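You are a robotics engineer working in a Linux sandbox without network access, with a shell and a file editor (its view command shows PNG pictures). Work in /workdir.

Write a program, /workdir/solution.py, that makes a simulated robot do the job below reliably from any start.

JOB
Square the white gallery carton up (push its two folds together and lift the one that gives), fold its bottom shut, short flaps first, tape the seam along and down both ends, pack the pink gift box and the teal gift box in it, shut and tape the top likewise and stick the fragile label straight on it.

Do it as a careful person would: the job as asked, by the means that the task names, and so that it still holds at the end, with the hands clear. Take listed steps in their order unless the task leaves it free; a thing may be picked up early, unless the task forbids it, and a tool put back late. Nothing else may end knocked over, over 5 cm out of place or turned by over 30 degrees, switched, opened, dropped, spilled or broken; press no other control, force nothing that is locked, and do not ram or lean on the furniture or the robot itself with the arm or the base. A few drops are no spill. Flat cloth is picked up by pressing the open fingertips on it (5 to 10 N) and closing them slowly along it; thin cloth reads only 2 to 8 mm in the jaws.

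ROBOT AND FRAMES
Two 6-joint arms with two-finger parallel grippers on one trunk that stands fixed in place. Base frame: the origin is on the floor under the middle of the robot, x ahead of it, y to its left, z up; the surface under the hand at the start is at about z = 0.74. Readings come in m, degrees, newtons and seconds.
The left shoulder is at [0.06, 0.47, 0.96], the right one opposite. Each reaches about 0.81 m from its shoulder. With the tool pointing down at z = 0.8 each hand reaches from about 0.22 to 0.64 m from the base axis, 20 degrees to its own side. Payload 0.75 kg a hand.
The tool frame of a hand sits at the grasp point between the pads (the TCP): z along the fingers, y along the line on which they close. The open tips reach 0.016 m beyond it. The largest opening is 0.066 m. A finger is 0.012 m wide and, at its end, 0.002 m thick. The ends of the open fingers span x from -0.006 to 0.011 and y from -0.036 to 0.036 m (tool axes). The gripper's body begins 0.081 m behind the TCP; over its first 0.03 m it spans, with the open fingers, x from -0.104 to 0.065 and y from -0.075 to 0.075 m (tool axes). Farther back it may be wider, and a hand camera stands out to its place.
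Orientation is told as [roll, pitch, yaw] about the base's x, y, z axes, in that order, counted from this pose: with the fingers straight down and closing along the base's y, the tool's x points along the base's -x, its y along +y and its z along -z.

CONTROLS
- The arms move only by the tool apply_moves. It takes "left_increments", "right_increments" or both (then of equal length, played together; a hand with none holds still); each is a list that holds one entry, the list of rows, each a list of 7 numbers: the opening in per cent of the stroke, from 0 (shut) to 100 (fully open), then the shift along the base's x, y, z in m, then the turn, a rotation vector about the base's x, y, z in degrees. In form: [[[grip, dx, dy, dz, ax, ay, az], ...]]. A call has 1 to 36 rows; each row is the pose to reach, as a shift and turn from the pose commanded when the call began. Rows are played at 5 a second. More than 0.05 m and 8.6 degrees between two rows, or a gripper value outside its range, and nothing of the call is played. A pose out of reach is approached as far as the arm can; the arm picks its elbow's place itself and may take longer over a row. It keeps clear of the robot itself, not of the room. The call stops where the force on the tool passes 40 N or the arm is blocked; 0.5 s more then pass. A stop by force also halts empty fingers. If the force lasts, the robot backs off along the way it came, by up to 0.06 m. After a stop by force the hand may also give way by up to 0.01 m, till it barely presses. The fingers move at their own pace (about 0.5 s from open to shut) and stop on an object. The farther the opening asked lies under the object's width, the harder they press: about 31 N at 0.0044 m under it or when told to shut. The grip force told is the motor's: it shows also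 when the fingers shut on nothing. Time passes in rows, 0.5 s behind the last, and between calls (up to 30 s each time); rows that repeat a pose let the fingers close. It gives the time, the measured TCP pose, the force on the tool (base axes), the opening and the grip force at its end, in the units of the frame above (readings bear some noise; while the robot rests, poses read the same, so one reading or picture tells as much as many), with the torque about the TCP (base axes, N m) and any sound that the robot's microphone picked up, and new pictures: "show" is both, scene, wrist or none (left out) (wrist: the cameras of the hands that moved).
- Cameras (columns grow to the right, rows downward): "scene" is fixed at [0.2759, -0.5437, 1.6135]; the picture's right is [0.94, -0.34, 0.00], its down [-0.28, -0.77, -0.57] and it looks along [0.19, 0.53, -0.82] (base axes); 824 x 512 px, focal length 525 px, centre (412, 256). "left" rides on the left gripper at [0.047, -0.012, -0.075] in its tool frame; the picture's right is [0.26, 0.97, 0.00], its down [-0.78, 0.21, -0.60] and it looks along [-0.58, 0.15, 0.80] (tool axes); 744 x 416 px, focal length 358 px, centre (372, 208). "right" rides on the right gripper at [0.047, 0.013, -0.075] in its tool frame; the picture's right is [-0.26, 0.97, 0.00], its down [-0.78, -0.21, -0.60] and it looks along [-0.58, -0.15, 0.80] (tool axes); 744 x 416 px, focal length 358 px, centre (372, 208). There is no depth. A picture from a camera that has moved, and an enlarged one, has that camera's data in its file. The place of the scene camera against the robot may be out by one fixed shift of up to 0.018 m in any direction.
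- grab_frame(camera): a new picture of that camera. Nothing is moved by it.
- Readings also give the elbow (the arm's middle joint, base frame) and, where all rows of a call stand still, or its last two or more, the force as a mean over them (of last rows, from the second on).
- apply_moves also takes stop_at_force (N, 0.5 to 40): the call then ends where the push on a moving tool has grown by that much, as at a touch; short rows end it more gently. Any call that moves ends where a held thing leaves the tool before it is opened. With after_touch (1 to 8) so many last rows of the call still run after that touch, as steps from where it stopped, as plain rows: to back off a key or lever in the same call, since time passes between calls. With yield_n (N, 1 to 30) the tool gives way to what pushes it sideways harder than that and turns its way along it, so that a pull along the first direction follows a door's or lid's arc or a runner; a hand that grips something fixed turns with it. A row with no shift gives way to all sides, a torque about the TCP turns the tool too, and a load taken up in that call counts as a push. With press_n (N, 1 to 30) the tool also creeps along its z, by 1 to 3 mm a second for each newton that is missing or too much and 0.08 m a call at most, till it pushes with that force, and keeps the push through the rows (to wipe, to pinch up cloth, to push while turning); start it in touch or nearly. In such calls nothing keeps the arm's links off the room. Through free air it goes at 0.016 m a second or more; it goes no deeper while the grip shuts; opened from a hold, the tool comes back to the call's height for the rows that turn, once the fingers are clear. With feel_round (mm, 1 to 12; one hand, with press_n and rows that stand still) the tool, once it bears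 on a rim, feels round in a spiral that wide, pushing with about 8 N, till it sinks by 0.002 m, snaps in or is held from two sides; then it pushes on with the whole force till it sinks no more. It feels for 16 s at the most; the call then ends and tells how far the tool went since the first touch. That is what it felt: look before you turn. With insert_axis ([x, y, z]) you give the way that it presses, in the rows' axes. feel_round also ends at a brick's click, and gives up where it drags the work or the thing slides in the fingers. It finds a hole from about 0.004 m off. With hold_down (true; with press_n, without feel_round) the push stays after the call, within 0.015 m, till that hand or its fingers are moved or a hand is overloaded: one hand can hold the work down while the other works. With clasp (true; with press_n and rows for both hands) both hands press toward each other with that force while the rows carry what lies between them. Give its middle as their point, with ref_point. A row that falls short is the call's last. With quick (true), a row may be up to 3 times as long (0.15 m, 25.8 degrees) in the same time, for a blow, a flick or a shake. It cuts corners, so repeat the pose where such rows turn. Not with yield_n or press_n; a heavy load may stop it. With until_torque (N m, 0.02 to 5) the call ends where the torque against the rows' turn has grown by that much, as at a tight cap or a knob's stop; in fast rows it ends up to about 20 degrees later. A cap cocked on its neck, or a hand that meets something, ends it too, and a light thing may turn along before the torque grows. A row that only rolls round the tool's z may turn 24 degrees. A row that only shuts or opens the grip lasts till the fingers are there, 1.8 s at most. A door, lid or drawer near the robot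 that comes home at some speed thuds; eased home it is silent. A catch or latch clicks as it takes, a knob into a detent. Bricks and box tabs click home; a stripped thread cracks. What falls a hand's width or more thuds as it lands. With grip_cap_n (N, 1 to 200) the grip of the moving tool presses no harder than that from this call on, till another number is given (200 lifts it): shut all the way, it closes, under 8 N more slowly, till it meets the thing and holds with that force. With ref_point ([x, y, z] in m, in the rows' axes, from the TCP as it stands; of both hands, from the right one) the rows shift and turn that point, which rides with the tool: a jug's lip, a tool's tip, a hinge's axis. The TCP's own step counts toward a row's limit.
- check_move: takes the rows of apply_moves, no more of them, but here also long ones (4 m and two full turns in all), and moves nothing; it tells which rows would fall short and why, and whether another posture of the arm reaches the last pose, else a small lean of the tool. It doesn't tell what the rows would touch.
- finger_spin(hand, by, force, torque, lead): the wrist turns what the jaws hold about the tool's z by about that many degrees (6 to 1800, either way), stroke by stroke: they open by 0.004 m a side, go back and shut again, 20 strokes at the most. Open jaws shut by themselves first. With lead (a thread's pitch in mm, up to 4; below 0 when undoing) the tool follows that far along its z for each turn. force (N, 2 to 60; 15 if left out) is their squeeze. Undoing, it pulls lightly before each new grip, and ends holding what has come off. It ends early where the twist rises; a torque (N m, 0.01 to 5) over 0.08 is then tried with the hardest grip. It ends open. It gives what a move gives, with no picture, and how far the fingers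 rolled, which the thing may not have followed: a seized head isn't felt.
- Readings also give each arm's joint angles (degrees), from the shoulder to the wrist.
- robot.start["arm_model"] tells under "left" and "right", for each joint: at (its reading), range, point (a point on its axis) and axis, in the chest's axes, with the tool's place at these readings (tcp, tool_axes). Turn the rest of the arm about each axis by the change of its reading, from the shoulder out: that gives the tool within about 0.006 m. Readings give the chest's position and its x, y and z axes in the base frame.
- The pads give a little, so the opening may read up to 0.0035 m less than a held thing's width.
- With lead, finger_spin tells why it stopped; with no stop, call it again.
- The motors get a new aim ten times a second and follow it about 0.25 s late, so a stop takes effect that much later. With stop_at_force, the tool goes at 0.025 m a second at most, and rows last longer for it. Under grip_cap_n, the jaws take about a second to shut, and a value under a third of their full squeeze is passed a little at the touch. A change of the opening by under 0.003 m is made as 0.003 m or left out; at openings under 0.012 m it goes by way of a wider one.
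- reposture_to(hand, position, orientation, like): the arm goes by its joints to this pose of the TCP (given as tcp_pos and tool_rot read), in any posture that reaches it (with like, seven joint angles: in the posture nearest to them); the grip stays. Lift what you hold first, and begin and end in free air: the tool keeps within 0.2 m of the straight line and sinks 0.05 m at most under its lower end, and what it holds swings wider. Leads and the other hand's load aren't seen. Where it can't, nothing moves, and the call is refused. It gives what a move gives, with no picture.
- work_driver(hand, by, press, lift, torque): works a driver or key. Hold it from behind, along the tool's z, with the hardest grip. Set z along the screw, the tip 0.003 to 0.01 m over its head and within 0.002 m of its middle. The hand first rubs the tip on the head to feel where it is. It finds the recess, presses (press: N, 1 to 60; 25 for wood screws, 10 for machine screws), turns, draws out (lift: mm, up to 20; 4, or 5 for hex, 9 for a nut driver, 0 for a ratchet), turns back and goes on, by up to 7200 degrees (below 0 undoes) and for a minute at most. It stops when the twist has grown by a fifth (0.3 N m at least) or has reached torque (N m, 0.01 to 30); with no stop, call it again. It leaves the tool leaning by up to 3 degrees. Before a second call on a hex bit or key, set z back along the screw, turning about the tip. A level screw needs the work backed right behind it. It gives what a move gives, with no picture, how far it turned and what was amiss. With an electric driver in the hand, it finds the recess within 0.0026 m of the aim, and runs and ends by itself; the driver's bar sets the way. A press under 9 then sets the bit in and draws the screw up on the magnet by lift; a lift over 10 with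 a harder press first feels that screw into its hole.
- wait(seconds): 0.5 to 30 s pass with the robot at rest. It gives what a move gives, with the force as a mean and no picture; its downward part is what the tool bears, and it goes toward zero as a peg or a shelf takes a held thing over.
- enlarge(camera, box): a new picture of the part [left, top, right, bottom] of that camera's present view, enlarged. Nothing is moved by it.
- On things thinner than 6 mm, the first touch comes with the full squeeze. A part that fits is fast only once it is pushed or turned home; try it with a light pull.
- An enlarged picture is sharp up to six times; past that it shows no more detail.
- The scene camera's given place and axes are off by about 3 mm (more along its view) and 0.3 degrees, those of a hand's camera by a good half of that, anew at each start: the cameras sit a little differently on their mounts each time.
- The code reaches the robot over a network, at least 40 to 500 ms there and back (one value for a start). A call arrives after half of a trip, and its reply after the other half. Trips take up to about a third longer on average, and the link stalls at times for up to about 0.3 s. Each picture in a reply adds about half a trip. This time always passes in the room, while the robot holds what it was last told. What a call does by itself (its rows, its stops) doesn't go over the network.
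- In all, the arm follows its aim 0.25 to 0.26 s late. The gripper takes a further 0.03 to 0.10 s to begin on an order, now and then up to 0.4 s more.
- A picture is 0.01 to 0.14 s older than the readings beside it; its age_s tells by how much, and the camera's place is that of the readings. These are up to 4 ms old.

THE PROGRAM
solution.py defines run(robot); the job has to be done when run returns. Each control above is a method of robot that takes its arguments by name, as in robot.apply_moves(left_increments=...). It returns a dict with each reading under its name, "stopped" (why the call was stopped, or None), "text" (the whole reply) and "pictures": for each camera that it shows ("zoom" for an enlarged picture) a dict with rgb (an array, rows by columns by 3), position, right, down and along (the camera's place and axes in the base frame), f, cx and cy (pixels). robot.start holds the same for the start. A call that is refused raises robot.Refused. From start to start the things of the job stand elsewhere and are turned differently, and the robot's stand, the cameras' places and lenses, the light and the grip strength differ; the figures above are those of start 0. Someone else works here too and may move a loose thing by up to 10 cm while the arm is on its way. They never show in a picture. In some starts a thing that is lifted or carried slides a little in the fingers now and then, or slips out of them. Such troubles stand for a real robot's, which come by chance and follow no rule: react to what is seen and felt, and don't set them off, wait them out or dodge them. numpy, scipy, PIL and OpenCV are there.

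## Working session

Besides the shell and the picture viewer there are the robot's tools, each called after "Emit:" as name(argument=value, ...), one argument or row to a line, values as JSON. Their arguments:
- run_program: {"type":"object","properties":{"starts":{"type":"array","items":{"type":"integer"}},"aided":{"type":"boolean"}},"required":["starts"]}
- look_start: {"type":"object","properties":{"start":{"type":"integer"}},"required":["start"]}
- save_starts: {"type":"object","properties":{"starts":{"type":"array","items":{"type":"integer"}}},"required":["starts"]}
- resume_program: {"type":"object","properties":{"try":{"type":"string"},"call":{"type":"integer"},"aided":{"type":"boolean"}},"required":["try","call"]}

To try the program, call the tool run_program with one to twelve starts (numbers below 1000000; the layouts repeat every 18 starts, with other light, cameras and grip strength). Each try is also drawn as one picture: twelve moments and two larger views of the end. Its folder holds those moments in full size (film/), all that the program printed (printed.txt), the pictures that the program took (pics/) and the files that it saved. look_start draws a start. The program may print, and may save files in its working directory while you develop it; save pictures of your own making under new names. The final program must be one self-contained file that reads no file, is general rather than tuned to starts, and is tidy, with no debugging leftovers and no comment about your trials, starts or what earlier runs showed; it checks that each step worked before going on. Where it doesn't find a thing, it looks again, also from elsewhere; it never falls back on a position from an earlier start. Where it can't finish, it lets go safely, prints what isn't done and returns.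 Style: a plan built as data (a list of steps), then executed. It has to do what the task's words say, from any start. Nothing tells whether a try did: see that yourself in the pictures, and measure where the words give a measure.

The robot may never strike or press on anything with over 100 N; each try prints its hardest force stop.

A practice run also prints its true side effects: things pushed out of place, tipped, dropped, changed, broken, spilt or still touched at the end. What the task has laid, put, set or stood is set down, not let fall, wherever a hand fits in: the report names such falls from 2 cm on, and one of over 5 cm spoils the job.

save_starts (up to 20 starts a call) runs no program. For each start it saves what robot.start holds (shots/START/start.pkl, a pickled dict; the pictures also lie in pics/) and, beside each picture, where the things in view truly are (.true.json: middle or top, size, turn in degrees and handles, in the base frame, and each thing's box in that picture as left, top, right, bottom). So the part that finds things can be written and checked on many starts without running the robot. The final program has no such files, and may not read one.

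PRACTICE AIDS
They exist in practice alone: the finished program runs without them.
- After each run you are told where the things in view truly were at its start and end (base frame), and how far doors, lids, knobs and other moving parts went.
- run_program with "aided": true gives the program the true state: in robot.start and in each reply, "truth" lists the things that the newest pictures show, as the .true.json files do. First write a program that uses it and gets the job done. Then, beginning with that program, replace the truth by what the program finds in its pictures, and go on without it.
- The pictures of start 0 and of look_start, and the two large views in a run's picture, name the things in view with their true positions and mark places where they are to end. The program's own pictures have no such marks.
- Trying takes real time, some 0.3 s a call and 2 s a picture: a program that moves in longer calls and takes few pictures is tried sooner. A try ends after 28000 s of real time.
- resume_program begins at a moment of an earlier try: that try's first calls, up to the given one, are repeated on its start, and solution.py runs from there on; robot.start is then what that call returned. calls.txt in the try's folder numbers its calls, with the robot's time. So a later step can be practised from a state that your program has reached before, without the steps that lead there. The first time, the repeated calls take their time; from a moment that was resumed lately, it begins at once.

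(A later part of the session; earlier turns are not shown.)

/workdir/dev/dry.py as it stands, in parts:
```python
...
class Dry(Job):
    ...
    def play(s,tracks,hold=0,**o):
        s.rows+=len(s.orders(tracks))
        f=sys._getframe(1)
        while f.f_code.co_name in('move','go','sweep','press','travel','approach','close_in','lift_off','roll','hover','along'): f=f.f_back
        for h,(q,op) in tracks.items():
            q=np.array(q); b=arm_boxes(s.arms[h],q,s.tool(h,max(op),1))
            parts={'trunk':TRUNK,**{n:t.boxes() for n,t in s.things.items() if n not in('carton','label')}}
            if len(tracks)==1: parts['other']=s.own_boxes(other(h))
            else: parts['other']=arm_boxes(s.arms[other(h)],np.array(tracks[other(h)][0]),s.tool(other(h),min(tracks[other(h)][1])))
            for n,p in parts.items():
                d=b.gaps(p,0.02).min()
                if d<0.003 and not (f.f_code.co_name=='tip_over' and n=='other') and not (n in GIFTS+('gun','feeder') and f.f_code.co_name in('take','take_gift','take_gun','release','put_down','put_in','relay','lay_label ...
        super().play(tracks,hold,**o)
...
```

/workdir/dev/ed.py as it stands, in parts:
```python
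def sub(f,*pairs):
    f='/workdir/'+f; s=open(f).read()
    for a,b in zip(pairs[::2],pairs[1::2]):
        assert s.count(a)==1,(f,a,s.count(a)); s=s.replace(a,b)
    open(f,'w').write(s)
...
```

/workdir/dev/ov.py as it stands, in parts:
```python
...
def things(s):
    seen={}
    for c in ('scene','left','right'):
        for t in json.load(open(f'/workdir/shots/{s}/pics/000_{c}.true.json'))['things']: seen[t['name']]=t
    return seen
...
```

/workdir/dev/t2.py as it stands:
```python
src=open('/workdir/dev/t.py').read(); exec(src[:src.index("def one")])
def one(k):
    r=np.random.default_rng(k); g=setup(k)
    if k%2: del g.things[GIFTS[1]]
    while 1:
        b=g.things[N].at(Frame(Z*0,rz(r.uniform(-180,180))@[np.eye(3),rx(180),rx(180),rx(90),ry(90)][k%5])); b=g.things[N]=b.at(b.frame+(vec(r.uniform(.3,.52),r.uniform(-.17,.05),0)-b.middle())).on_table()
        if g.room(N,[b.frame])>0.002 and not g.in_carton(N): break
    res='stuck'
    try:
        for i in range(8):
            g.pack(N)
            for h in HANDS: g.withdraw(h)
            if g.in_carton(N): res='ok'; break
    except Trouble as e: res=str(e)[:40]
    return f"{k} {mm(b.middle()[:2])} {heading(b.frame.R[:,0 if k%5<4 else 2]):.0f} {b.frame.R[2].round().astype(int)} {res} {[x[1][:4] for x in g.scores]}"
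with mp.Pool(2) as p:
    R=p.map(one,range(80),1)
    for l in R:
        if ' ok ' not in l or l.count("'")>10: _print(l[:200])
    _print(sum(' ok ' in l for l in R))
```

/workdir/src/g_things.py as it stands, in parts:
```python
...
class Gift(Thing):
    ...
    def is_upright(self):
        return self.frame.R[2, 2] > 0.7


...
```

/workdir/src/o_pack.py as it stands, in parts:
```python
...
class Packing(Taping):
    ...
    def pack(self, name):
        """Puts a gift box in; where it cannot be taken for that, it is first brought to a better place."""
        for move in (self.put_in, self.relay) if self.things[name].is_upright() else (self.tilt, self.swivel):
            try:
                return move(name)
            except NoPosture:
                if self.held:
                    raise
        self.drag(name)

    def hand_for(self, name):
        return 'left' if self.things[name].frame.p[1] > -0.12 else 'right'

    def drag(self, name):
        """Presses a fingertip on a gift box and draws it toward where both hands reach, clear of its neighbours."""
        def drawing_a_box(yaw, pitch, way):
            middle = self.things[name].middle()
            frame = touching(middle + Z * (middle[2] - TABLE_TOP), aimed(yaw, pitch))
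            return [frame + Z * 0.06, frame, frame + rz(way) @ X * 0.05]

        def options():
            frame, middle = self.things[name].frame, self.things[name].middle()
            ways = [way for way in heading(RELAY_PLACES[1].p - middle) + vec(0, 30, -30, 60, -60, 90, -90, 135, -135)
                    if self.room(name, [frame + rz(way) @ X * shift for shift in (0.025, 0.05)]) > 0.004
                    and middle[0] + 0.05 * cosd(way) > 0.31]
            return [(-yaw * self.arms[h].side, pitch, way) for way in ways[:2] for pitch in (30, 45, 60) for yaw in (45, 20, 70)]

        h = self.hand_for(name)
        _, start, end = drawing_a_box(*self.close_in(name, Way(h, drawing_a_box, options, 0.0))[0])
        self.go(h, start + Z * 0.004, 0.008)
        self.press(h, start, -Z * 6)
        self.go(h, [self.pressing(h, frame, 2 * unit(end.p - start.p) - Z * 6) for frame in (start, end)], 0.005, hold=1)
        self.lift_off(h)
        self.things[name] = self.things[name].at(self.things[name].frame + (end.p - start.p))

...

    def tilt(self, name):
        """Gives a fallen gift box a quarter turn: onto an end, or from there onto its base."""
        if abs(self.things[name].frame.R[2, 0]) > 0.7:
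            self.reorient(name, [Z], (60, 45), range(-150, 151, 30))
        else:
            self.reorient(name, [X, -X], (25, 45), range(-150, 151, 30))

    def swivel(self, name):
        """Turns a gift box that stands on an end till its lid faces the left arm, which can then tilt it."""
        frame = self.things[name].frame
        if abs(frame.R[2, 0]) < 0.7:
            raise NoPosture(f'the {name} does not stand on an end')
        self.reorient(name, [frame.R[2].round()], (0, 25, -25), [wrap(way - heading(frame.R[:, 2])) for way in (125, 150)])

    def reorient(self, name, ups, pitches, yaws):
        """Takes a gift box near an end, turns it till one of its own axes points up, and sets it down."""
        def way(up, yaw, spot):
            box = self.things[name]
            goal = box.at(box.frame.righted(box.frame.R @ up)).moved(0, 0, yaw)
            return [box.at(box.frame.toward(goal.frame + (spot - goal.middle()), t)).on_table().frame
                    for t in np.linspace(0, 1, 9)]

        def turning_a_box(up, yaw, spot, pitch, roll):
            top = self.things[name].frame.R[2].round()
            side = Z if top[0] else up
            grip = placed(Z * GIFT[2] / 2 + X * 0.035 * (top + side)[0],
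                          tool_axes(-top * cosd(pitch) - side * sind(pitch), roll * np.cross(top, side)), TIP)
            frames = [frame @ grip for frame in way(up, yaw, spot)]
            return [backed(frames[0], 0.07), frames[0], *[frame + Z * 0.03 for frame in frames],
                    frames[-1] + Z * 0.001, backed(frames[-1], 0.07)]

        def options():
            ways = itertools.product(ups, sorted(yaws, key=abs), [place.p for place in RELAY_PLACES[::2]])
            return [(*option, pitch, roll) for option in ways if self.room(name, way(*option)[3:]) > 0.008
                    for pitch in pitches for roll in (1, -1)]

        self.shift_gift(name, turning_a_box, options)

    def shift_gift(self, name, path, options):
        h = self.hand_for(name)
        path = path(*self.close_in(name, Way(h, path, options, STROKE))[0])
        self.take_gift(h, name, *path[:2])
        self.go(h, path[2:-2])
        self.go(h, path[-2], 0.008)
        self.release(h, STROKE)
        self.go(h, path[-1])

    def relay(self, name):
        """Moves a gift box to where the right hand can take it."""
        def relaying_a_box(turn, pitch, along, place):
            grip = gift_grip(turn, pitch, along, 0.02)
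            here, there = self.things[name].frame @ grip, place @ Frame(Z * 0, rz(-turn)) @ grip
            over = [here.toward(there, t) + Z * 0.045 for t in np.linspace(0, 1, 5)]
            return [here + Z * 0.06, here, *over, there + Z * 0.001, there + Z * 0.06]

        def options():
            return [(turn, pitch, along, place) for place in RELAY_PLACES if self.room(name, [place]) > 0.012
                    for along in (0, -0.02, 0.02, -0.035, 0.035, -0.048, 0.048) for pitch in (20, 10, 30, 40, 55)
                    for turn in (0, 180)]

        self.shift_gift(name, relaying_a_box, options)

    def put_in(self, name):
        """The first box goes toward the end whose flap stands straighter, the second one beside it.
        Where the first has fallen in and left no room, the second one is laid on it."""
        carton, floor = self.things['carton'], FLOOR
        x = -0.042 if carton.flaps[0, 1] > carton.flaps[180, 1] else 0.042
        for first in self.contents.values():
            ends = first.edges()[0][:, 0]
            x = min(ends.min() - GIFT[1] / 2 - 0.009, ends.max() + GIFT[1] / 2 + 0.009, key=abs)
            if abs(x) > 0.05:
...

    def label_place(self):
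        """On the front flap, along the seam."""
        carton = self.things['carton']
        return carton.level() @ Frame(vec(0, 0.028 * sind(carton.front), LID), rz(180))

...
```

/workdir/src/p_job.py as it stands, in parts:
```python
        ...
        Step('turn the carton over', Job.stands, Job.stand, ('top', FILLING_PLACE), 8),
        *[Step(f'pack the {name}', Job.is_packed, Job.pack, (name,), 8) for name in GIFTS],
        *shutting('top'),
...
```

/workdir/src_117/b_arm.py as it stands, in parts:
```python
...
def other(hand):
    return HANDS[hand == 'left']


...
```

```bash
cd /workdir; cat dev/ed.py; cat > /tmp/e1.py <<'E'
exec(open('/workdir/dev/ed.py').read())
sub('o_pack','''        for move in (self.put_in, self.relay) if self.things[name].is_upright() else (self.tilt, self.swivel):
            try:
                return move(name)
            except NoPosture:
                if self.held:
                    raise
        self.drag(name)

    def hand_for(self, name):
        return 'left' if self.things[name].frame.p[1] > -0.12 else 'right'

    def drag(self, name):''','''        near = 'left' if self.things[name].frame.p[1] > -0.12 else 'right'
        if self.things[name].is_upright():
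            moves = [(self.put_in, 'right'), (self.relay, near)]
        else:
            moves = itertools.product((self.tilt, self.swivel), (near, other(near)))
        for move, h in moves:
            try:
                return move(h, name)
            except NoPosture:
                if self.held:
                    raise
        self.drag(near, name)

    def drag(self, h, name):''')
sub('o_pack','''        h = self.hand_for(name)
        _, start''','''        _, start''')
sub('o_pack','def tilt(self, name)','def tilt(self, h, name)')
sub('o_pack','self.reorient(name, [Z]','self.reorient(h, name, [Z]')
sub('o_pack','self.reorient(name, [X, -X]','self.reorient(h, name, [X, -X]')
sub('o_pack','def swivel(self, name)','def swivel(self, h, name)')
sub('o_pack','self.reorient(name, [frame','self.reorient(h, name, [frame')
sub('o_pack','def reorient(self, name,','def reorient(self, h, name,')
sub('o_pack','self.shift_gift(name, turning','self.shift_gift(h, name, turning')
sub('o_pack','''    def shift_gift(self, name, path, options):
        h = self.hand_for(name)
''','''    def shift_gift(self, h, name, path, options):
''')
sub('o_pack','def relay(self, name)','def relay(self, h, name)')
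sub('o_pack','self.shift_gift(name, relaying','self.shift_gift(h, name, relaying')
s=open('/workdir/src/o_pack.py').read()
a=s.index('    def put_in'); b=s.index('    def label_place')
body=s[a:b].replace("def put_in(self, name)","def put_in(self, h, name)").replace("'right'","h")
open('/workdir/src/o_pack.py','w').write(s[:a]+body+s[b:])
E
python3 /tmp/e1.py; sed -i "s/'put_in','relay','lay_label'/'put_in','relay','shift_gift','lay_label'/" dev/dry.py; time python3 dev/t2.py | head -60
```

```text
def sub(f,*pairs):
    f='/workdir/'+f; s=open(f).read()
    for a,b in zip(pairs[::2],pairs[1::2]):
        assert s.count(a)==1,(f,a,s.count(a)); s=s.replace(a,b)
    open(f,'w').write(s)
def between(f,a,b,new):
    f='/workdir/'+f; s=open(f).read(); i=s.index(a); j=s.index(b,i+1) if b else len(s); open(f,'w').write(s[:i]+new+s[j:])
1 [369 -77] 162 [ 0  0 -1] stuck ['turn', 'draw', 'draw', 'draw', 'draw', 'draw', 'draw', 'draw']
2 [366   9] -86 [ 0  0 -1] stuck ['turn', 'draw', 'draw', 'draw', 'draw', 'draw', 'draw', 'draw']
6 [376 -89] 14 [ 0  0 -1] stuck ['draw', 'turn', 'draw', 'draw', 'draw', 'draw', 'draw', 'draw']
7 [497   1] 45 [ 0  0 -1] stuck ['draw', 'draw', 'draw', 'turn', 'draw', 'draw', 'draw', 'draw']
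8 [ 517 -100] -62 [0 1 0] stuck ['turn', 'draw', 'draw', 'draw', 'draw', 'draw', 'draw', 'draw']
11 [410 -38] -134 [ 0  0 -1] the left hand cannot reach [ 0.368 -0.05 ['draw', 'turn']
12 [325  27] 61 [ 0  0 -1] stuck ['turn', 'draw', 'draw', 'draw', 'draw', 'draw', 'draw', 'draw']
16 [341 -17] 109 [ 0  0 -1] stuck ['turn', 'draw', 'draw', 'draw', 'draw', 'draw', 'draw', 'draw']
17 [335 -47] 124 [ 0  0 -1] stuck ['turn', 'draw', 'draw', 'draw', 'draw', 'draw', 'draw', 'draw']
18 [ 458 -108] -36 [0 1 0] stuck ['turn', 'draw', 'draw', 'draw', 'draw', 'draw', 'draw', 'draw']
19 [ 504 -110] -29 [-1  0  0] stuck ['draw', 'draw', 'draw', 'draw', 'draw', 'draw', 'draw', 'draw']
21 [433 -14] 101 [ 0  0 -1] stuck ['turn', 'draw', 'draw', 'draw', 'draw', 'draw', 'draw', 'draw']
22 [501 -84] -47 [ 0  0 -1] stuck ['turn', 'draw', 'draw', 'draw', 'draw', 'draw', 'draw', 'draw']
23 [444  18] -139 [0 1 0] stuck ['draw', 'draw', 'draw', 'draw', 'draw', 'draw', 'draw', 'draw']
24 [389 -44] -61 [-1  0  0] stuck ['draw', 'draw', 'draw', 'draw', 'draw', 'draw', 'draw', 'draw']
26 [479 -49] 77 [ 0  0 -1] stuck ['turn', 'draw', 'draw', 'draw', 'draw', 'draw', 'draw', 'draw']
27 [505   4] -64 [ 0  0 -1] stuck ['turn', 'draw', 'draw', 'draw', 'draw', 'draw', 'draw', 'draw']
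31 [315 -22] 145 [ 0  0 -1] stuck ['turn', 'draw', 'draw', 'draw', 'draw', 'draw', 'draw', 'draw']
32 [426 -87] -122 [ 0  0 -1] stuck ['draw', 'turn', 'draw', 'draw', 'draw', 'draw', 'draw', 'draw']
33 [425  30] -20 [0 1 0] stuck ['turn', 'draw', 'draw', 'draw', 'draw', 'draw', 'draw', 'draw']
36 [388  27] -115 [ 0  0 -1] stuck ['turn', 'draw', 'draw', 'draw', 'draw', 'draw', 'draw', 'draw']
37 [370 -71] 73 [ 0  0 -1] stuck ['turn', 'draw', 'draw', 'draw', 'draw', 'draw', 'draw', 'draw']
38 [355 -12] -5 [0 1 0] stuck ['turn', 'draw', 'draw', 'draw', 'draw', 'draw', 'draw', 'draw']
39 [427   4] -70 [-1  0  0] stuck ['draw', 'draw', 'draw', 'draw', 'draw', 'draw', 'draw', 'draw']
41 [487 -93] 118 [ 0  0 -1] stuck ['turn', 'draw', 'draw', 'draw', 'draw', 'draw', 'draw', 'draw']
42 [397  19] 99 [ 0  0 -1] stuck ['turn', 'draw', 'draw', 'draw', 'draw', 'draw', 'draw', 'draw']
43 [ 310 -166] 55 [0 1 0] stuck ['turn', 'draw', 'draw', 'draw', 'draw', 'draw', 'draw', 'draw']
44 [357 -81] -136 [-1  0  0] stuck ['draw', 'draw', 'draw', 'draw', 'draw', 'draw', 'draw', 'draw']
46 [ 317 -110] 146 [ 0  0 -1] stuck ['turn', 'draw', 'draw', 'draw', 'draw', 'draw', 'draw', 'draw']
47 [466 -68] 87 [ 0  0 -1] stuck ['turn', 'draw', 'draw', 'draw', 'draw', 'draw', 'draw', 'draw']
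48 [431 -57] -40 [0 1 0] stuck ['turn', 'draw', 'draw', 'draw', 'draw', 'draw', 'draw', 'draw']
49 [431 -84] -49 [-1  0  0] stuck ['draw', 'draw', 'draw', 'draw', 'draw', 'draw', 'draw', 'draw']
51 [ 368 -114] 159 [ 0  0 -1] stuck ['turn', 'draw', 'draw', 'draw', 'draw', 'draw', 'draw', 'draw']
52 [426 -56] 42 [ 0  0 -1] stuck ['draw', 'draw', 'draw', 'draw', 'draw', 'draw', 'draw', 'draw']
54 [319 -70] 28 [-1  0  0] stuck ['draw', 'draw', 'draw', 'draw', 'draw', 'draw', 'draw', 'draw']
56 [304  46] 81 [ 0  0 -1] stuck ['turn', 'draw', 'draw', 'draw', 'draw', 'draw', 'draw', 'draw']
57 [403  15] 66 [ 0  0 -1] stuck ['turn', 'draw', 'draw', 'draw', 'draw', 'draw', 'draw', 'draw']
58 [ 494 -117] -69 [0 1 0] stuck ['turn', 'draw', 'draw', 'draw', 'draw', 'draw', 'draw', 'draw']
61 [470 -22] -45 [ 0  0 -1] stuck ['turn', 'draw', 'draw', 'draw', 'draw', 'draw', 'draw', 'draw']
62 [465   2] 39 [ 0  0 -1] stuck ['draw', 'draw', 'draw', 'draw', 'draw', 'draw', 'draw', 'draw']
63 [ 344 -132] 2 [0 1 0] stuck ['draw', 'turn', 'draw', 'draw', 'draw', 'draw', 'draw', 'draw']
66 [404  17] 45 [ 0  0 -1] stuck ['turn', 'draw', 'draw', 'draw', 'draw', 'draw', 'draw', 'draw']
67 [328 -57] -31 [ 0  0 -1] stuck ['turn', 'draw', 'draw', 'draw', 'draw', 'draw', 'draw', 'draw']
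68 [487 -22] -6 [0 1 0] stuck ['turn', 'draw', 'draw', 'draw', 'draw', 'draw', 'draw', 'draw']
69 [416  20] 29 [-1  0  0] stuck ['draw', 'draw', 'draw', 'draw', 'draw', 'draw', 'draw', 'draw']
71 [416  -3] -89 [ 0  0 -1] stuck ['turn', 'draw', 'draw', 'draw', 'draw', 'draw', 'draw', 'draw']
72 [ 301 -119] 122 [ 0  0 -1] stuck ['turn', 'draw', 'draw', 'draw', 'draw', 'draw', 'draw', 'draw']
73 [ 367 -111] -3 [0 1 0] stuck ['draw', 'turn', 'draw', 'draw', 'draw', 'draw', 'draw', 'draw']
76 [517 -20] 110 [ 0  0 -1] stuck ['turn', 'draw', 'draw', 'draw', 'draw', 'draw', 'draw', 'draw']
77 [370 -84] -60 [ 0  0 -1] stuck ['turn', 'draw', 'draw', 'draw', 'draw', 'draw', 'draw', 'draw']
78 [501 -56] -29 [0 1 0] stuck ['turn', 'draw', 'draw', 'draw', 'draw', 'draw', 'draw', 'draw']
29Traceback (most recent call last):
  File "/tmp/e1.py", line 2, in <module>
    sub('o_pack','''        for move in (self.put_in, self.relay) if self.things[name].is_upright() else (self.tilt, self.swivel):
    ~~~^^^^^^^^^^^^^^^^^^^^^^^^^^^^^^^^^^^^^^^^^^^^^^^^^^^^^^^^^^^^^^^^^^^^^^^^^^^^^^^^^^^^^^^^^^^^^^^^^^^^^^^^^^^^^^^^^^^^^^^^^^^
                try:
                ^^^^
    ...<21 lines>...
    
    
        def drag(self, h, name):''')
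        ^^^^^^^^^^^^^^^^^^^^^^^^^^^^
  File "<string>", line 2, in sub
FileNotFoundError: [Errno 2] No such file or directory: '/workdir/o_pack'

real	1m19.634s
user	2m33.533s
sys	0m0.966s
```

```bash
cd /workdir; sed -i "s#sub('o_pack'#sub('src/o_pack.py'#" /tmp/e1.py; python3 /tmp/e1.py && (time python3 dev/t2.py | head -20)
```

```text
7 [497   1] 45 [ 0  0 -1] ok ['draw', 'draw', 'draw', 'turn', 'turn', 'turn', 'pack']
11 [410 -38] -134 [ 0  0 -1] the left hand cannot reach [ 0.368 -0.05 ['draw', 'turn']
79
real	0m53.219s
user	1m42.437s
sys	0m1.304s
```

```bash
cd /workdir; cat dev/dev3.py | head -130; cat dev/sum dev/log; dev/mk dev/x7.py UNTIL=10 PATIENCE=9 "DROPS=[1.25,1.5,None,1.75,2.0]" "SLOW=[1.25]"
```

```text
import os, glob, pickle, builtins, time
def print(*a):
    with open('log.txt','a') as f: f.write(' '.join(str(x) for x in a)+'\n')
np.set_printoptions(suppress=True,linewidth=200)
class _P(pickle.Pickler):
    def reducer_override(s,o):
        if isinstance(o,type) and globals().get(o.__name__) is o and o.__module__ not in('builtins',) and not o.__module__.startswith(('numpy','scipy')): return eval,(f'__import__("builtins")._G["{o.__name__}"]',)
        return NotImplemented
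builtins._G=globals()
def _thing(s,d):
    s.__dict__.update(d)
    if 'parts' not in d and not isinstance(s,Carton):
        if isinstance(s,Gun): s.parts=[Gun.bright,Gun.dull]
        elif d['colour'] in('pink','teal'): s.__class__=Gift; s.parts=[GIFT_LID,GIFT_BASE]
        else: s.parts=[d['coloured'] or d['shape']]
Thing.__setstate__=_thing
def _get(s): d={k:v for k,v in s.__dict__.items() if k!='tints'}; d['rgb']=cv2.imencode('.jpg',s.rgb,[cv2.IMWRITE_JPEG_QUALITY,97,cv2.IMWRITE_JPEG_SAMPLING_FACTOR,cv2.IMWRITE_JPEG_SAMPLING_FACTOR_444])[1]; return d
def _set(s,d): s.__dict__.update(d); s.rgb=cv2.imdecode(d['rgb'],1)
View.__getstate__=_get; View.__setstate__=_set
def dump(o,path):
    os.makedirs(os.path.dirname(path),exist_ok=True)
    with open(path,'wb') as f: _P(f).dump(o)
def mm(v): return (np.asarray(v)*1000).round().astype(int)
NAMES={90:'front',0:'left',180:'right',270:'back'}
def true_carton(T,like=None):
    "the carton from the truth, named like the one given"
    n=max((t['n'] for k,t in T.items() if k.startswith('carton') and 'leaflet' not in k))
    wall=max((T[k] for k in ('carton left wall','carton right wall','carton back wall') if k in T),key=lambda t:t['n'])
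    th=wall['now'] if 'back' not in wall['name'] else 180-wall['now']
    C=Carton(Frame(Z*0),th-90,{(s,e):T.get(f'carton {NAMES[s]} {w} flap',{'now':0})['now'] for s in SIDES for e,w in((1,'bottom'),(-1,'top'))},90)
    A,B=[],[]
    for s in SIDES:
        t=T.get(f'carton {NAMES[s]} wall' if s!=90 else 'carton')
        if t and t['n']==n: A.append(C.wall(s).p); B.append(t['centre'])
        if t and t['n']==n and s!=90: A.append(C.wall(s).p+Z*0.1); B.append(np.array(t['centre'])+0.1*np.array(t['axis']))
        for e,w in((1,'bottom'),(-1,'top')):
            t=T.get(f'carton {NAMES[s]} {w} flap')
            if t and t['n']==n: A+=[C.flap(s,e).p,C.flap(s,e)(0,0,0.035)]; B+=[t['pivot'],t['centre']]
    A,B=np.array(A),np.array(B); R=Rotation.align_vectors(B-B.mean(0),A-A.mean(0))[0].as_matrix()
    C=C.at(Frame(B.mean(0)-R@A.mean(0),R)); C.res=np.abs(C.frame(A)-B).max()
    if like is not None:
        if C.frame.R[:,2]@like.frame.R[:,2]<0: C=C.from_other_end()
        C=C.facing(like.frame.R[:,0])
    return C
def tell(C): return f"{mm(C.frame.p)} psi{heading(C.frame.R[:,0]):.0f} up{C.frame.R[2,2]:.2f} sk{C.skew:.0f} {[round(C.flaps[s,1]) for s in SIDES]} {[round(C.flaps[s,-1]) for s in SIDES]}".replace(', ',',')
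def differ(C,T): return f"d{mm(C.frame.p-T.frame.p)} r{rotvec(C.frame.R@T.frame.R.T).round().astype(int)} sk{C.skew-T.skew:.0f} {[round(C.flaps[s,1]-T.flaps[s,1]) for s in SIDES]} {[round(C.flaps[s,-1]-T.flaps[s,-1]) for s in SIDES]}".replace(', ',',')
TRUE={'gun':'red tape gun','feeder':'fragile label','label':'fragile label'}
def compare(name,thing,T):
    try:
        if name=='carton': t=true_carton(T,thing); return 'T'+tell(t)+' | '+differ(thing,t)
        t=T[TRUE.get(name,name)]; c=thing.frame(0,0,GIFT[2]/2 if name in GIFTS else 0)
        return f"T{mm(t['centre'])} yaw{t.get('yaw')} tilt{t.get('tilt')} d{mm(c-t['centre'])} dyaw{wrap(heading(thing.frame.R[:,0])-t.get('yaw',0),90):.1f}"
    except Exception as e: return 'no truth '+tell(thing) if name=='carton' else 'no truth '+str(mm(thing.frame.p))
_Base=globals().get('Job',Eyes)
class Dev(_Base):
    def __init__(s,robot):
        super().__init__(robot); s.n=0; s.truth={}; s.t0=time.time(); s.dry=type(robot).__name__=='R'
        if not s.dry and robot.start['time']>1:
            best=(9e9,)
            for f in sorted(glob.glob('/workdir/runs/*/st/index.txt'))[::-1]:
                for l in open(f):
                    x=np.array(l.split(),float); best=min(best,(round(np.abs(x[1:]-s.key()).sum(),4),-int(f.split('/')[3][:3]),f[:-9]+f'{int(x[0])}.pkl'))
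            print('resumed',best); d=pickle.load(open(best[2],'rb')); [d.pop(k,0) for k in('dry','t0')]; s.__dict__.update(d); s.adrift=d.get('adrift',set())
        s.note(robot.start)
    def note(s,r):
        for t in r.get('truth') or []: s.truth[t['name'].replace('white gallery ','')]={**t,'n':s.n}
    def save(s):
        if s.dry: return
        d={k:v for k,v in s.__dict__.items() if k not in('robot','views','move','play')}; d['reading']={k:v for k,v in s.reading.items() if k!='pictures'}; dump(d,f'st/{s.n}.pkl')
        open('st/index.txt','a').write(' '.join(map(str,[s.n,*s.key()]))+'\n')
    def key(s): return np.r_[s.reading['time']/100,s.reading['left_tcp_pos'],s.reading['right_tcp_pos']]
    def call(s,name,**k):
        r=super().call(name,**k); s.n+=1; s.note(r)
        extra=[l for l in r.get('text','').split('\n') if l and not l.startswith(('time','left_','right_','chest','left joints','right joints','stopped in','stops so far'))]
        if extra and name not in('grab_frame','enlarge'): print('  TEXT',s.n,str(extra)[:150])
        if r.get('stopped'): print('  STOP',s.n,r['stopped'][:110])
        return r
    def picture(s,camera,name=None,points=None):
        v=super().picture(camera,name,points)
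        if not s.dry: dump(dict(view=v,name=name,camera=camera,truth=s.truth,things=s.things,pose={h:s.pose(h) for h in HANDS}),f'v/{s.n:04}.pkl')
        return v
    def match(s,thing,views):
        f=super().match(thing,views); s.lastfit=f'{len(views)}v b{f.borne:.2f} s{f.slack[:3].max():.2f}'
        if not f.sure(): print('   unsure',s.n,s.lastfit)
        return f
    def adopt(s,name,views):
        if name=='carton' and globals().get('CHEAT'):
            t=s.match(s.things[name],views).thing; T=true_carton(s.truth,t); T=T.at(T.frame+s.gauge)
            bad=not t.frame.near(T.frame,0.004,2.5) or abs(t.skew-T.skew)>3 or max(abs(t.flaps[x,1]-T.flaps[x,1]) for x in SIDES)>6
            print(f'  see {s.n}',s.lastfit,'CHEAT' if bad else '','T'+tell(T),'|',differ(t,T)); s.things[name]=T if bad else t; return True
        r=super().adopt(name,views); print(f'  see {s.n} {name[:6]}',s.lastfit,compare(name,s.things[name],s.truth)); return r
    def least_fold(s,sides,*hands):
        r=super().least_fold(sides,*hands); print(f'  fold {s.n}',compare('carton',s.things['carton'],s.truth)); return r
    def see_gun(s):
        r=super().see_gun(); G=s.held['right'].grip; f=s.pose('right')@G.inverse(); t=s.truth.get('red tape gun')
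        print(f'  gun {s.n}',mm(G.p),rotvec(G.R@GUN_SUNK.R.T).round(1),t and mm(f.p-t['centre']),'' if r else 'UNSEEN'); return r
    def see_held(s,h,*a):
        n,_,G=s.held[h]; r=super().see_held(h,*a); H=s.held[h].grip
        if n!='gun': print(f'  held {s.n}',mm(H.p-G.p),rotvec(H.R@G.R.T).round(1),compare(n,s.held[h].thing.at(s.pose(h)@H.inverse()),s.truth),'' if r else 'UNSEEN')
        return r
    def repose(s,h,q):
        r=super().repose(h,q)
        if not r: print('  repose refused',s.n,h,q.round())
        return r
    def roll(s,*frames):
        for f in frames:
            super().roll(f)
            if globals().get('GUN') and not s.dry: s.picture('scene','trace',s.things['carton'].edges()[0]+Z*0.05); gun_state(s,s.things['carton'].level())
    def tape_near_wall(s,p): s.save(); print(f"== near wall @{s.n} t{s.reading['time']:.1f}"); super().tape_near_wall(p)
    def find_things(s):
        c=s.things['carton']
        try: s.gauge=(c.frame.p-true_carton(s.truth).frame.p)*vec(1,1,0); print('gauge',mm(s.gauge))
        except Exception: pass
        super().find_things()
    def search(s,name,thing):
        super().search(name,thing); print(f'  search {s.n} {name[:6]}',compare(name,s.things[name],s.truth))
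    def approach(s,h,path,*a,**k):
        o=super().approach(h,path,*a,**k)
        if not s.dry: print('  ',s.n,h[0],path.__name__,[x for x in o if not isinstance(x,Frame)])
        return o
    def recover(s,trouble=None):
        import traceback
        if trouble: print('   at',s.n,[f'{f.name}:{f.lineno}' for f in traceback.extract_tb(trouble.__traceback__)][2:])
        s.troubles=getattr(s,'troubles',0)+1
        if s.troubles>globals().get('PATIENCE',0): raise KeyboardInterrupt
        super().recover(trouble)
    def st(s,*hs):
        for h in hs or HANDS:
            print(f"  [{s.n}] t={s.reading['time']:.0f} {h[0]} p{s.pose(h).p.round(4)} e{mm(s.pose(h).p-s.aim(h).p)} F{s.force(h)} w{s.width(h)} g{s.reading[h+'_gripper_force']}")
def why(g,h,frames,opening,ignore=(),skip=2):
#!/usr/bin/env python3
"sum first [last] [most lines]: one short account per try"
import sys,glob,re,subprocess,itertools
a=int(sys.argv[1]); b=int(sys.argv[2]) if len(sys.argv)>2 else 999; most=int(sys.argv[3]) if len(sys.argv)>3 else 14
for d in sorted(glob.glob('/workdir/runs/*')):
    k=d.split('/')[-1]
    if not a<=int(k[:3])<=b: continue
    L=subprocess.run(['/workdir/dev/log',k,'5000','150'],capture_output=True,text=True).stdout.split('\n')
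    steps=[re.match(r'== (\d+) .*@(\d+)',l).groups() for l in L if re.match(r'== \d',l)]
    print(L[0],' '.join(f"{s}@{','.join(x[1] for x in g)}" for s,g in itertools.groupby(steps,lambda x:x[0])))
    out=[]
    for l in L[1:]:
        m=re.search(r'[| ]d\[([^\]]*)\]',l); far=m and max(abs(int(x)) for x in m.group(1).split())>9
        if l.startswith('  see') or l.startswith('  fold') or l.startswith('  search'):
            if far: out.append(l)
        elif l and not re.match(r'==|   \d+ [lr] |  gun |resumed|gauge|share|ledge|tape (scene|right)|tape left #{18}|end call',l) and not re.search(r"heard: (rip|snap|, )+'",l): out.append(l)
    if len(out)>most: out=out[:most-4]+[f'   ... {len(out)-most} more']+out[-4:]
    for l in out: print(l[:330])
#!/usr/bin/env python3
"log [run] [tail lines] [width]; '@n' is turned into the number to resume at"
import sys,glob,re,os
r=sys.argv[1] if len(sys.argv)>1 and sys.argv[1]!='-' else sorted(os.listdir('/workdir/runs'))[-1].split('_')[0]
n=int(sys.argv[2]) if len(sys.argv)>2 else 200; w=int(sys.argv[3]) if len(sys.argv)>3 else 220
for d in sorted(glob.glob(f'/workdir/runs/{r}'+('' if '_' in r else '*'))):
    print('####',d.split('/')[-1])
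    calls=[(int(l.split()[0]),float(l.split()[1])) for l in open(d+'/calls.txt') if l.split()[0].isdigit()] if os.path.exists(d+'/calls.txt') else []
    f=d+'/log.txt' if os.path.exists(d+'/log.txt') else d+'/printed.txt'
    for l in open(f).read().split('\n')[-n-1:-1]:
        m=re.search(r'@(\d+) t([\d.]+)',l)
        if m and calls: l=l.replace(m.group(0),f'@{min(calls,key=lambda c:abs(c[1]-float(m.group(2))))[0]} t{m.group(2)}')
        if l.startswith('  TEXT'): l=re.sub(r'approached as far as the arm can|hand out of reach, ','',l)
        print(l[:w if 'TROUBLE' not in l else 900])
built
```

Emit:
resume_program(
  try="116_start28",
  call=398,
  aided=true,
)

```text
start 28: the program ran to its end; ended at 1090 s after 157 calls; force stops 0; side effects: pk rose was dropped, not set down; pink gift box was let fall 12 cm into its place; picture: runs/122_start28/film.png
truly, at the start (base frame, m): white gallery carton middle [0.47, -0.07, 0.742], turned -90.0 degrees; pink gift box middle [0.384, 0.211, 0.757], turned -86.0 degrees; white gallery carton inside top [0.425, -0.07, 0.813], turned -90.0 degrees; teal gift box middle [0.47, 0.209, 0.757], turned -83.0 degrees; fragile label middle [0.586, 0.203, 0.815], turned -84.0 degrees; white gallery carton left bottom flap middle [0.388, -0.04, 0.748], turned to 0.0 degrees (shut 90.0, open 0.0); white gallery carton front bottom flap middle [0.384, -0.07, 0.742], turned to 0.0 degrees (shut 90.0, open 0.0); white gallery carton back bottom flap middle [0.384, -0.21, 0.751], turned to 0.0 degrees (shut 90.0, open 0.0); white gallery carton left wall middle [0.47, -0.04, 0.748], turned to 2.0 degrees (shut 90.0, open 0.0); label feeder middle [0.612, 0.205, 0.777], turned -84.0 degrees; white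 gallery carton right bottom flap middle [0.388, -0.24, 0.744], turned to -0.0 degrees (shut 90.0, open 0.0); white gallery carton back wall middle [0.47, -0.21, 0.751], turned to 178.0 degrees (shut 90.0, open 0.0); white gallery carton right wall middle [0.47, -0.24, 0.744], turned to 2.0 degrees (shut 90.0, open 0.0); white gallery carton left top flap middle [0.552, -0.04, 0.748], turned to 0.0 degrees (shut 90.0, open 0.0); white gallery carton front top flap middle [0.556, -0.07, 0.742], turned to 0.0 degrees (shut 90.0, open 0.0); white gallery carton back top flap middle [0.556, -0.21, 0.751], turned to 0.0 degrees (shut 90.0, open 0.0)
truly, at the end (base frame, m): white gallery carton middle [0.505, -0.245, 0.792], turned -65.0 degrees; pink gift box middle [0.414, -0.046, 0.802], turned 71.0 degrees; teal gift box middle [0.47, 0.209, 0.757], turned -83.0 degrees; fragile label middle [0.586, 0.203, 0.815], turned -84.0 degrees; red tape gun middle [0.509, -0.55, 0.769], turned -18.0 degrees; white gallery carton right top flap middle [0.484, -0.369, 0.875], turned to 0.0 degrees (shut 90.0, open 0.0); white gallery carton back top flap middle [0.376, -0.308, 0.879], turned to -0.2 degrees (shut 90.0, open 0.0); white gallery carton right wall middle [0.484, -0.369, 0.792], turned to 89.2 degrees (shut 90.0, open 0.0); white gallery carton back wall middle [0.376, -0.308, 0.792], turned to 90.8 degrees (shut 90.0, open 0.0); white gallery carton right bottom flap middle [0.468, -0.337, 0.748], turned to 94.0 degrees (shut 90.0, open 0.0); label feeder middle [0.612, 0.205, 0.777], turned -84.0 degrees; white gallery carton front top flap middle [0.504, -0.245, 0.879], turned to 0.9 degrees (shut 90.0, open 0.0); white gallery carton left top flap middle [0.401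, -0.194, 0.873], turned to 16.4 degrees (shut 90.0, open 0.0); white gallery carton front bottom flap middle [0.473, -0.26, 0.742], turned to 90.7 degrees (shut 90.0, open 0.0)
truly, parts that move: white gallery carton left bottom flap turns from 90 (shut) to 0 (open) degrees: 0 at the start, 0 to 95.6 on the way, 95.5 at the end; white gallery carton front bottom flap turns from 90 (shut) to 0 (open) degrees: 0 at the start, 0 to 90.7 on the way, 90.7 at the end; white gallery carton back bottom flap turns from 90 (shut) to 0 (open) degrees: 0 at the start, 0 to 0 on the way, 0 at the end; white gallery carton left wall turns from 90 (shut) to 0 (open) degrees: 2 at the start, 2 to 89.2 on the way, 89.2 at the end; white gallery carton right bottom flap turns from 90 (shut) to 0 (open) degrees: -0 at the start, -0 to 94 on the way, 94 at the end; white gallery carton back wall turns from 90 (shut) to 0 (open) degrees: 178 at the start, 90.8 to 178 on the way, 90.8 at the end; white gallery carton right wall turns from 90 (shut) to 0 (open) degrees: 2 at the start, 2 to 89.2 on the way, 89.2 at the end; white gallery carton left top flap turns from 90 (shut) to 0 (open) degrees: 0 at the start, 0 to 16.4 on the way, 16.4 at the end
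```

```bash
cd /workdir; dev/log - 150 200
```

```text
#### 122_start28
resumed (np.float64(0.0009), -121, '/workdir/runs/121_start28/st/398.pkl')
== 8 pack the pink gift box @398 t832.9
  see 400 carton 1v b0.98 s0.08 T[ 439 -272  792] psi115 up1.00 sk1 [14,0,0,1] [96,91,94,91] | d[0 3 1] r[0 0 0] sk0 [1,-1,-1,2] [0,-1,-3,1]
  see 401 pink g 1v b1.00 s0.33 T[412 -52 757] yaw-53.0 tilt0 d[-1  1  0] dyaw-0.7
   402 r packing_a_box [180]
  see 405 pink g 2v b1.00 s0.30 T[412 -52 757] yaw-53.0 tilt0 d[-1  1  0] dyaw-0.7
 dropping at 1.25 [ 417 -114  940]
  TEXT 417 ['heard: thud']
 fell 420 420 [412 -88 802] -79.0 90 [0.74, 0.865] in carton [175 -53   9]
pack the pink gift box: dev
   at 420 ['put_in:2431', 'go:1499', 'move:2803']
== 8 pack the pink gift box @422 t872.0
  see 424 carton 1v b0.98 s0.08 T[ 439 -271  792] psi115 up1.00 sk1 [14,0,0,1] [96,91,94,91] | d[0 3 1] r[0 0 0] sk0 [1,-1,0,2] [0,-1,-3,1]
  see 425 pink g 1v b0.70 s0.29 T[412 -88 802] yaw-79.0 tilt90 d[ 36  80 -45] dyaw-33.0
   426 r packing_a_box [180]
  see 429 pink g 2v b1.00 s0.41 T[412 -88 802] yaw-79.0 tilt90 d[-1  0  0] dyaw18.5
pack the pink gift box: the left hand has no posture for drawing a box
   at 429 ['drag:2331', 'close_in:1506', 'approach:2740', 'approach:803', 'choose:783']
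== 8 pack the pink gift box @430 t887.2
  see 432 carton 1v b0.98 s0.08 T[ 439 -271  792] psi115 up1.00 sk1 [14,0,0,1] [96,91,94,91] | d[0 3 1] r[0 0 0] sk0 [1,-1,0,2] [0,-1,-3,1]
  see 433 pink g 1v b1.00 s0.40 T[412 -88 802] yaw-79.0 tilt90 d[-1  0  0] dyaw18.0
   434 r turning_a_box [array([-1.,  0.,  0.]), np.float64(-131.26555590434646), array([ 0.41, -0.05,  0.74]), 0, -1]
  see 437 pink g 2v b0.94 s0.31 T[412 -88 802] yaw-79.0 tilt90 d[-1  0  0] dyaw18.2
== 8 pack the pink gift box @450 t917.7
  see 452 carton 1v b0.98 s0.08 T[ 439 -271  792] psi115 up1.00 sk1 [14,0,0,1] [96,91,94,91] | d[0 2 1] r[0 0 0] sk0 [1,0,0,1] [0,-1,-3,1]
  see 453 pink g 1v b0.96 s0.21 T[413 -52 802] yaw-30.0 tilt90 d[-2 -1  0] dyaw-11.5
   454 l turning_a_box [array([0., 0., 1.]), 90, array([ 0.35, -0.07,  0.74]), 60, 1]
  see 457 pink g 2v b0.98 s0.20 T[413 -52 802] yaw-30.0 tilt90 d[-1  1  0] dyaw-11.8
== 8 pack the pink gift box @470 t954.9
  see 472 carton 1v b0.98 s0.08 T[ 439 -271  792] psi115 up1.00 sk1 [14,0,0,1] [96,91,94,91] | d[0 2 1] r[1 0 0] sk0 [1,1,1,1] [0,-1,-3,1]
  see 474 pink g 1v b1.00 s0.12 T[348 -74 757] yaw-121.0 tilt0 d[-1  1  0] dyaw0.0
   475 r packing_a_box [180]
  see 478 pink g 2v b1.00 s0.11 T[348 -74 757] yaw-121.0 tilt0 d[-1  2  0] dyaw0.0
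 dropping at 1.5 [ 392 -172  939]
 fell 492 492 [ 311 -124  757] -169.0 180 [0.74, 0.774] in carton [186  53 -38]
pack the pink gift box: dev
   at 492 ['put_in:2431', 'go:1499', 'move:2803']
== 8 pack the pink gift box @494 t988.7
  see 496 carton 1v b0.98 s0.08 T[ 440 -277  792] psi115 up1.00 sk1 [16,0,0,1] [96,91,94,91] | d[0 3 1] r[0 0 0] sk0 [1,-1,0,2] [0,-1,-3,1]
  see 497 pink g 1v b1.00 s0.19 T[ 311 -124  757] yaw-169.0 tilt180 d[1 3 0] dyaw0.6
   498 r drawing_a_box [20, 30, np.float64(46.21709867824961)]
  see 501 pink g 2v b1.00 s0.16 T[ 311 -124  757] yaw-169.0 tilt180 d[1 3 0] dyaw0.6
== 8 pack the pink gift box @510 t1014.2
  see 512 carton 1v b0.98 s0.08 T[ 440 -277  792] psi115 up1.00 sk1 [16,0,0,1] [96,91,94,91] | d[0 3 1] r[0 0 0] sk0 [1,-1,0,2] [0,-1,-3,1]
  see 514 pink g 1v b0.99 s0.21 T[344 -90 757] yaw-168.0 tilt180 d[0 2 0] dyaw0.2
   516 l drawing_a_box [-45, 30, np.float64(46.234737816767506)]
  see 519 pink g 2v b0.95 s0.14 T[344 -90 757] yaw-168.0 tilt180 d[0 2 0] dyaw0.3
== 8 pack the pink gift box @529 t1048.1
  see 531 carton 1v b0.98 s0.08 T[ 440 -277  792] psi115 up1.00 sk1 [16,0,0,1] [96,91,94,91] | d[0 3 1] r[0 0 0] sk0 [1,-1,0,2] [0,-1,-3,1]
  see 533 pink g 1v b0.99 s0.17 T[378 -54 757] yaw-169.0 tilt180 d[0 2 0] dyaw0.6
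   534 l turning_a_box [array([-1., -0., -0.]), 60, array([ 0.41, -0.05,  0.74]), 25, -1]
  see 537 pink g 2v b0.99 s0.14 T[378 -54 757] yaw-169.0 tilt180 d[0 2 0] dyaw0.6
== 8 pack the pink gift box @551 t1084.3
  see 553 carton 1v b0.98 s0.08 T[ 440 -277  792] psi115 up1.00 sk1 [16,0,0,1] [96,91,94,91] | d[0 3 2] r[1 0 0] sk0 [1,1,1,1] [0,-1,-3,1]
  see 555 pink g 1v b0.98 s0.44 T[414 -46 802] yaw71.0 tilt90 d[-1  0  0] dyaw-14.6
FAILED
end call 555 real 258 cpu 14
```

View /workdir/runs/122_start28/film.png

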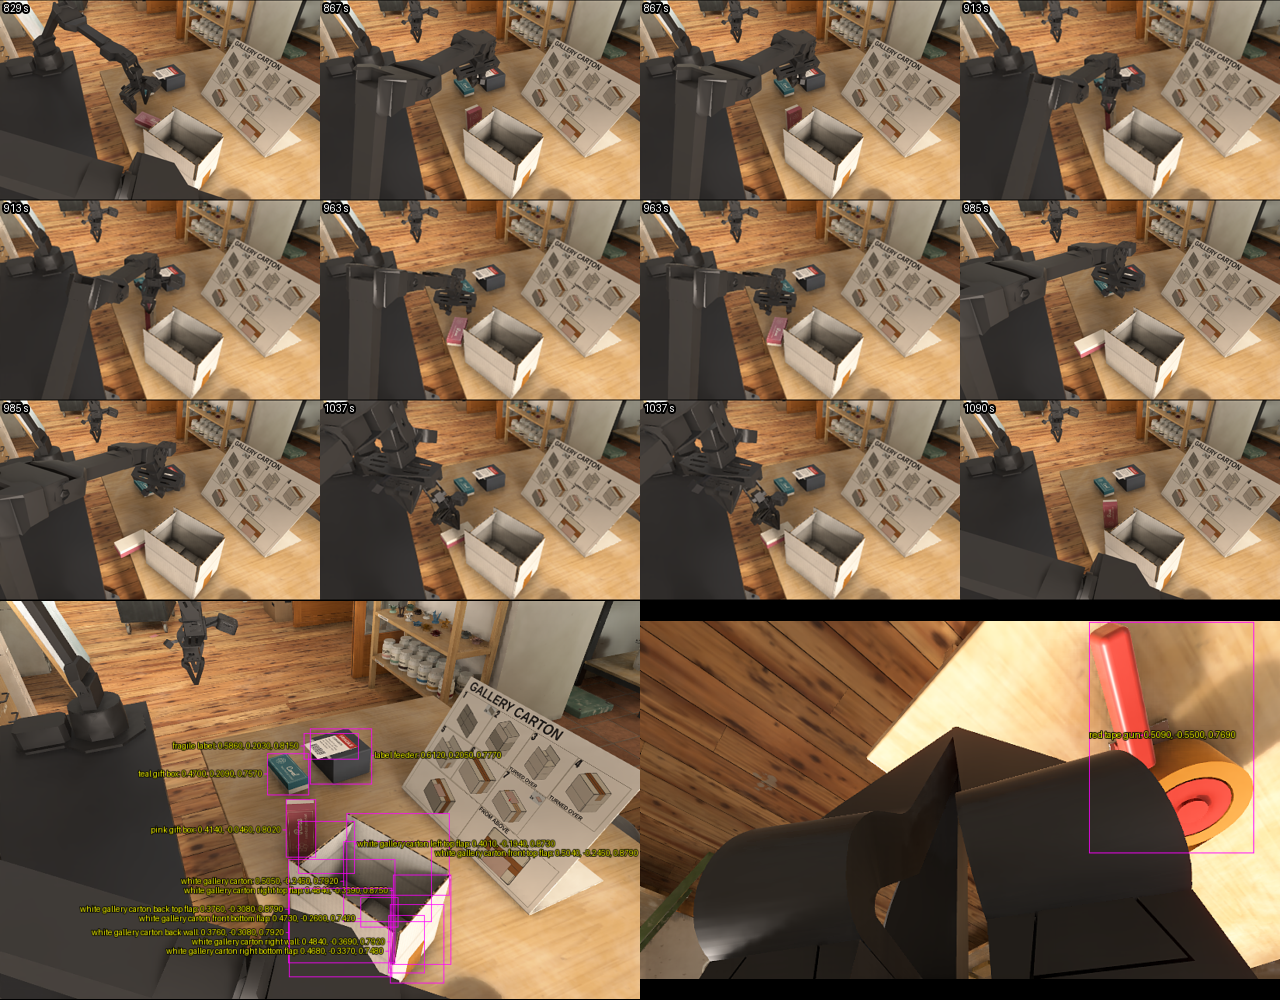

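```bash
cd /workdir; sed -i "s/Job.is_packed, Job.pack, (name,), 8)/Job.is_packed, Job.pack, (name,), 12)/" src/p_job.py; dev/mk dev/x7.py UNTIL=12 PATIENCE=9 "DROPS=[1.85,2.0]" "SLOW=[1.85]"
```

```text
built
```

Emit:
resume_program(
  try="116_start28",
  call=398,
  aided=true,
)

```text
start 28: the program ran to its end; ended at 1320 s after 237 calls; force stops 0; side effects: pk rose was dropped, not set down; pk coral was dropped, not set down; pink gift box was let fall 14 cm into its place; teal gift box was let fall 17 cm into its place; picture: runs/123_start28/film.png
truly, at the start (base frame, m): white gallery carton middle [0.47, -0.07, 0.742], turned -90.0 degrees; pink gift box middle [0.384, 0.211, 0.757], turned -86.0 degrees; white gallery carton inside top [0.425, -0.07, 0.813], turned -90.0 degrees; teal gift box middle [0.47, 0.209, 0.757], turned -83.0 degrees; fragile label middle [0.586, 0.203, 0.815], turned -84.0 degrees; white gallery carton left bottom flap middle [0.388, -0.04, 0.748], turned to 0.0 degrees (shut 90.0, open 0.0); white gallery carton front bottom flap middle [0.384, -0.07, 0.742], turned to 0.0 degrees (shut 90.0, open 0.0); white gallery carton back bottom flap middle [0.384, -0.21, 0.751], turned to 0.0 degrees (shut 90.0, open 0.0); white gallery carton left wall middle [0.47, -0.04, 0.748], turned to 2.0 degrees (shut 90.0, open 0.0); label feeder middle [0.612, 0.205, 0.777], turned -84.0 degrees; white gallery carton right bottom flap middle [0.388, -0.24, 0.744], turned to -0.0 degrees (shut 90.0, open 0.0); white gallery carton back wall middle [0.47, -0.21, 0.751], turned to 178.0 degrees (shut 90.0, open 0.0); white gallery carton right wall middle [0.47, -0.24, 0.744], turned to 2.0 degrees (shut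 90.0, open 0.0); white gallery carton left top flap middle [0.552, -0.04, 0.748], turned to 0.0 degrees (shut 90.0, open 0.0); white gallery carton front top flap middle [0.556, -0.07, 0.742], turned to 0.0 degrees (shut 90.0, open 0.0); white gallery carton back top flap middle [0.556, -0.21, 0.751], turned to 0.0 degrees (shut 90.0, open 0.0)
truly, at the end (base frame, m): white gallery carton middle [0.551, -0.146, 0.793], turned -54.0 degrees; pink gift box middle [0.508, -0.225, 0.775], turned 90.0 degrees; teal gift box middle [0.455, -0.145, 0.764], turned -149.0 degrees; fragile label middle [0.586, 0.203, 0.815], turned -84.0 degrees; white gallery carton left top flap middle [0.455, -0.136, 0.841], turned to 86.6 degrees (shut 90.0, open 0.0); white gallery carton left wall middle [0.433, -0.107, 0.792], turned to 89.3 degrees (shut 90.0, open 0.0); white gallery carton front top flap middle [0.551, -0.146, 0.879], turned to 0.2 degrees (shut 90.0, open 0.0); white gallery carton back top flap middle [0.436, -0.232, 0.879], turned to -0.4 degrees (shut 90.0, open 0.0); white gallery carton back wall middle [0.436, -0.232, 0.792], turned to 90.7 degrees (shut 90.0, open 0.0); white gallery carton right top flap middle [0.533, -0.244, 0.85], turned to 71.9 degrees (shut 90.0, open 0.0); white gallery carton right wall middle [0.554, -0.271, 0.792], turned to 89.3 degrees (shut 90.0, open 0.0); label feeder middle [0.612, 0.205, 0.777], turned -84.0 degrees; carton leaflet middle [0.822, -0.146, 0.873], turned -88.0 degrees
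truly, parts that move: white gallery carton left bottom flap turns from 90 (shut) to 0 (open) degrees: 0 at the start, 0 to 95.6 on the way, 89.7 at the end; white gallery carton front bottom flap turns from 90 (shut) to 0 (open) degrees: 0 at the start, 0 to 90.7 on the way, 90 at the end; white gallery carton back bottom flap turns from 90 (shut) to 0 (open) degrees: 0 at the start, 0 to 90.5 on the way, 90 at the end; white gallery carton left wall turns from 90 (shut) to 0 (open) degrees: 2 at the start, 2 to 89.3 on the way, 89.3 at the end; white gallery carton right bottom flap turns from 90 (shut) to 0 (open) degrees: -0 at the start, -0 to 94 on the way, 89.7 at the end; white gallery carton back wall turns from 90 (shut) to 0 (open) degrees: 178 at the start, 90.7 to 178 on the way, 90.7 at the end; white gallery carton right wall turns from 90 (shut) to 0 (open) degrees: 2 at the start, 2 to 89.3 on the way, 89.3 at the end; white gallery carton left top flap turns from 90 (shut) to 0 (open) degrees: 0 at the start, 0 to 144 on the way, 86.6 at the end
```

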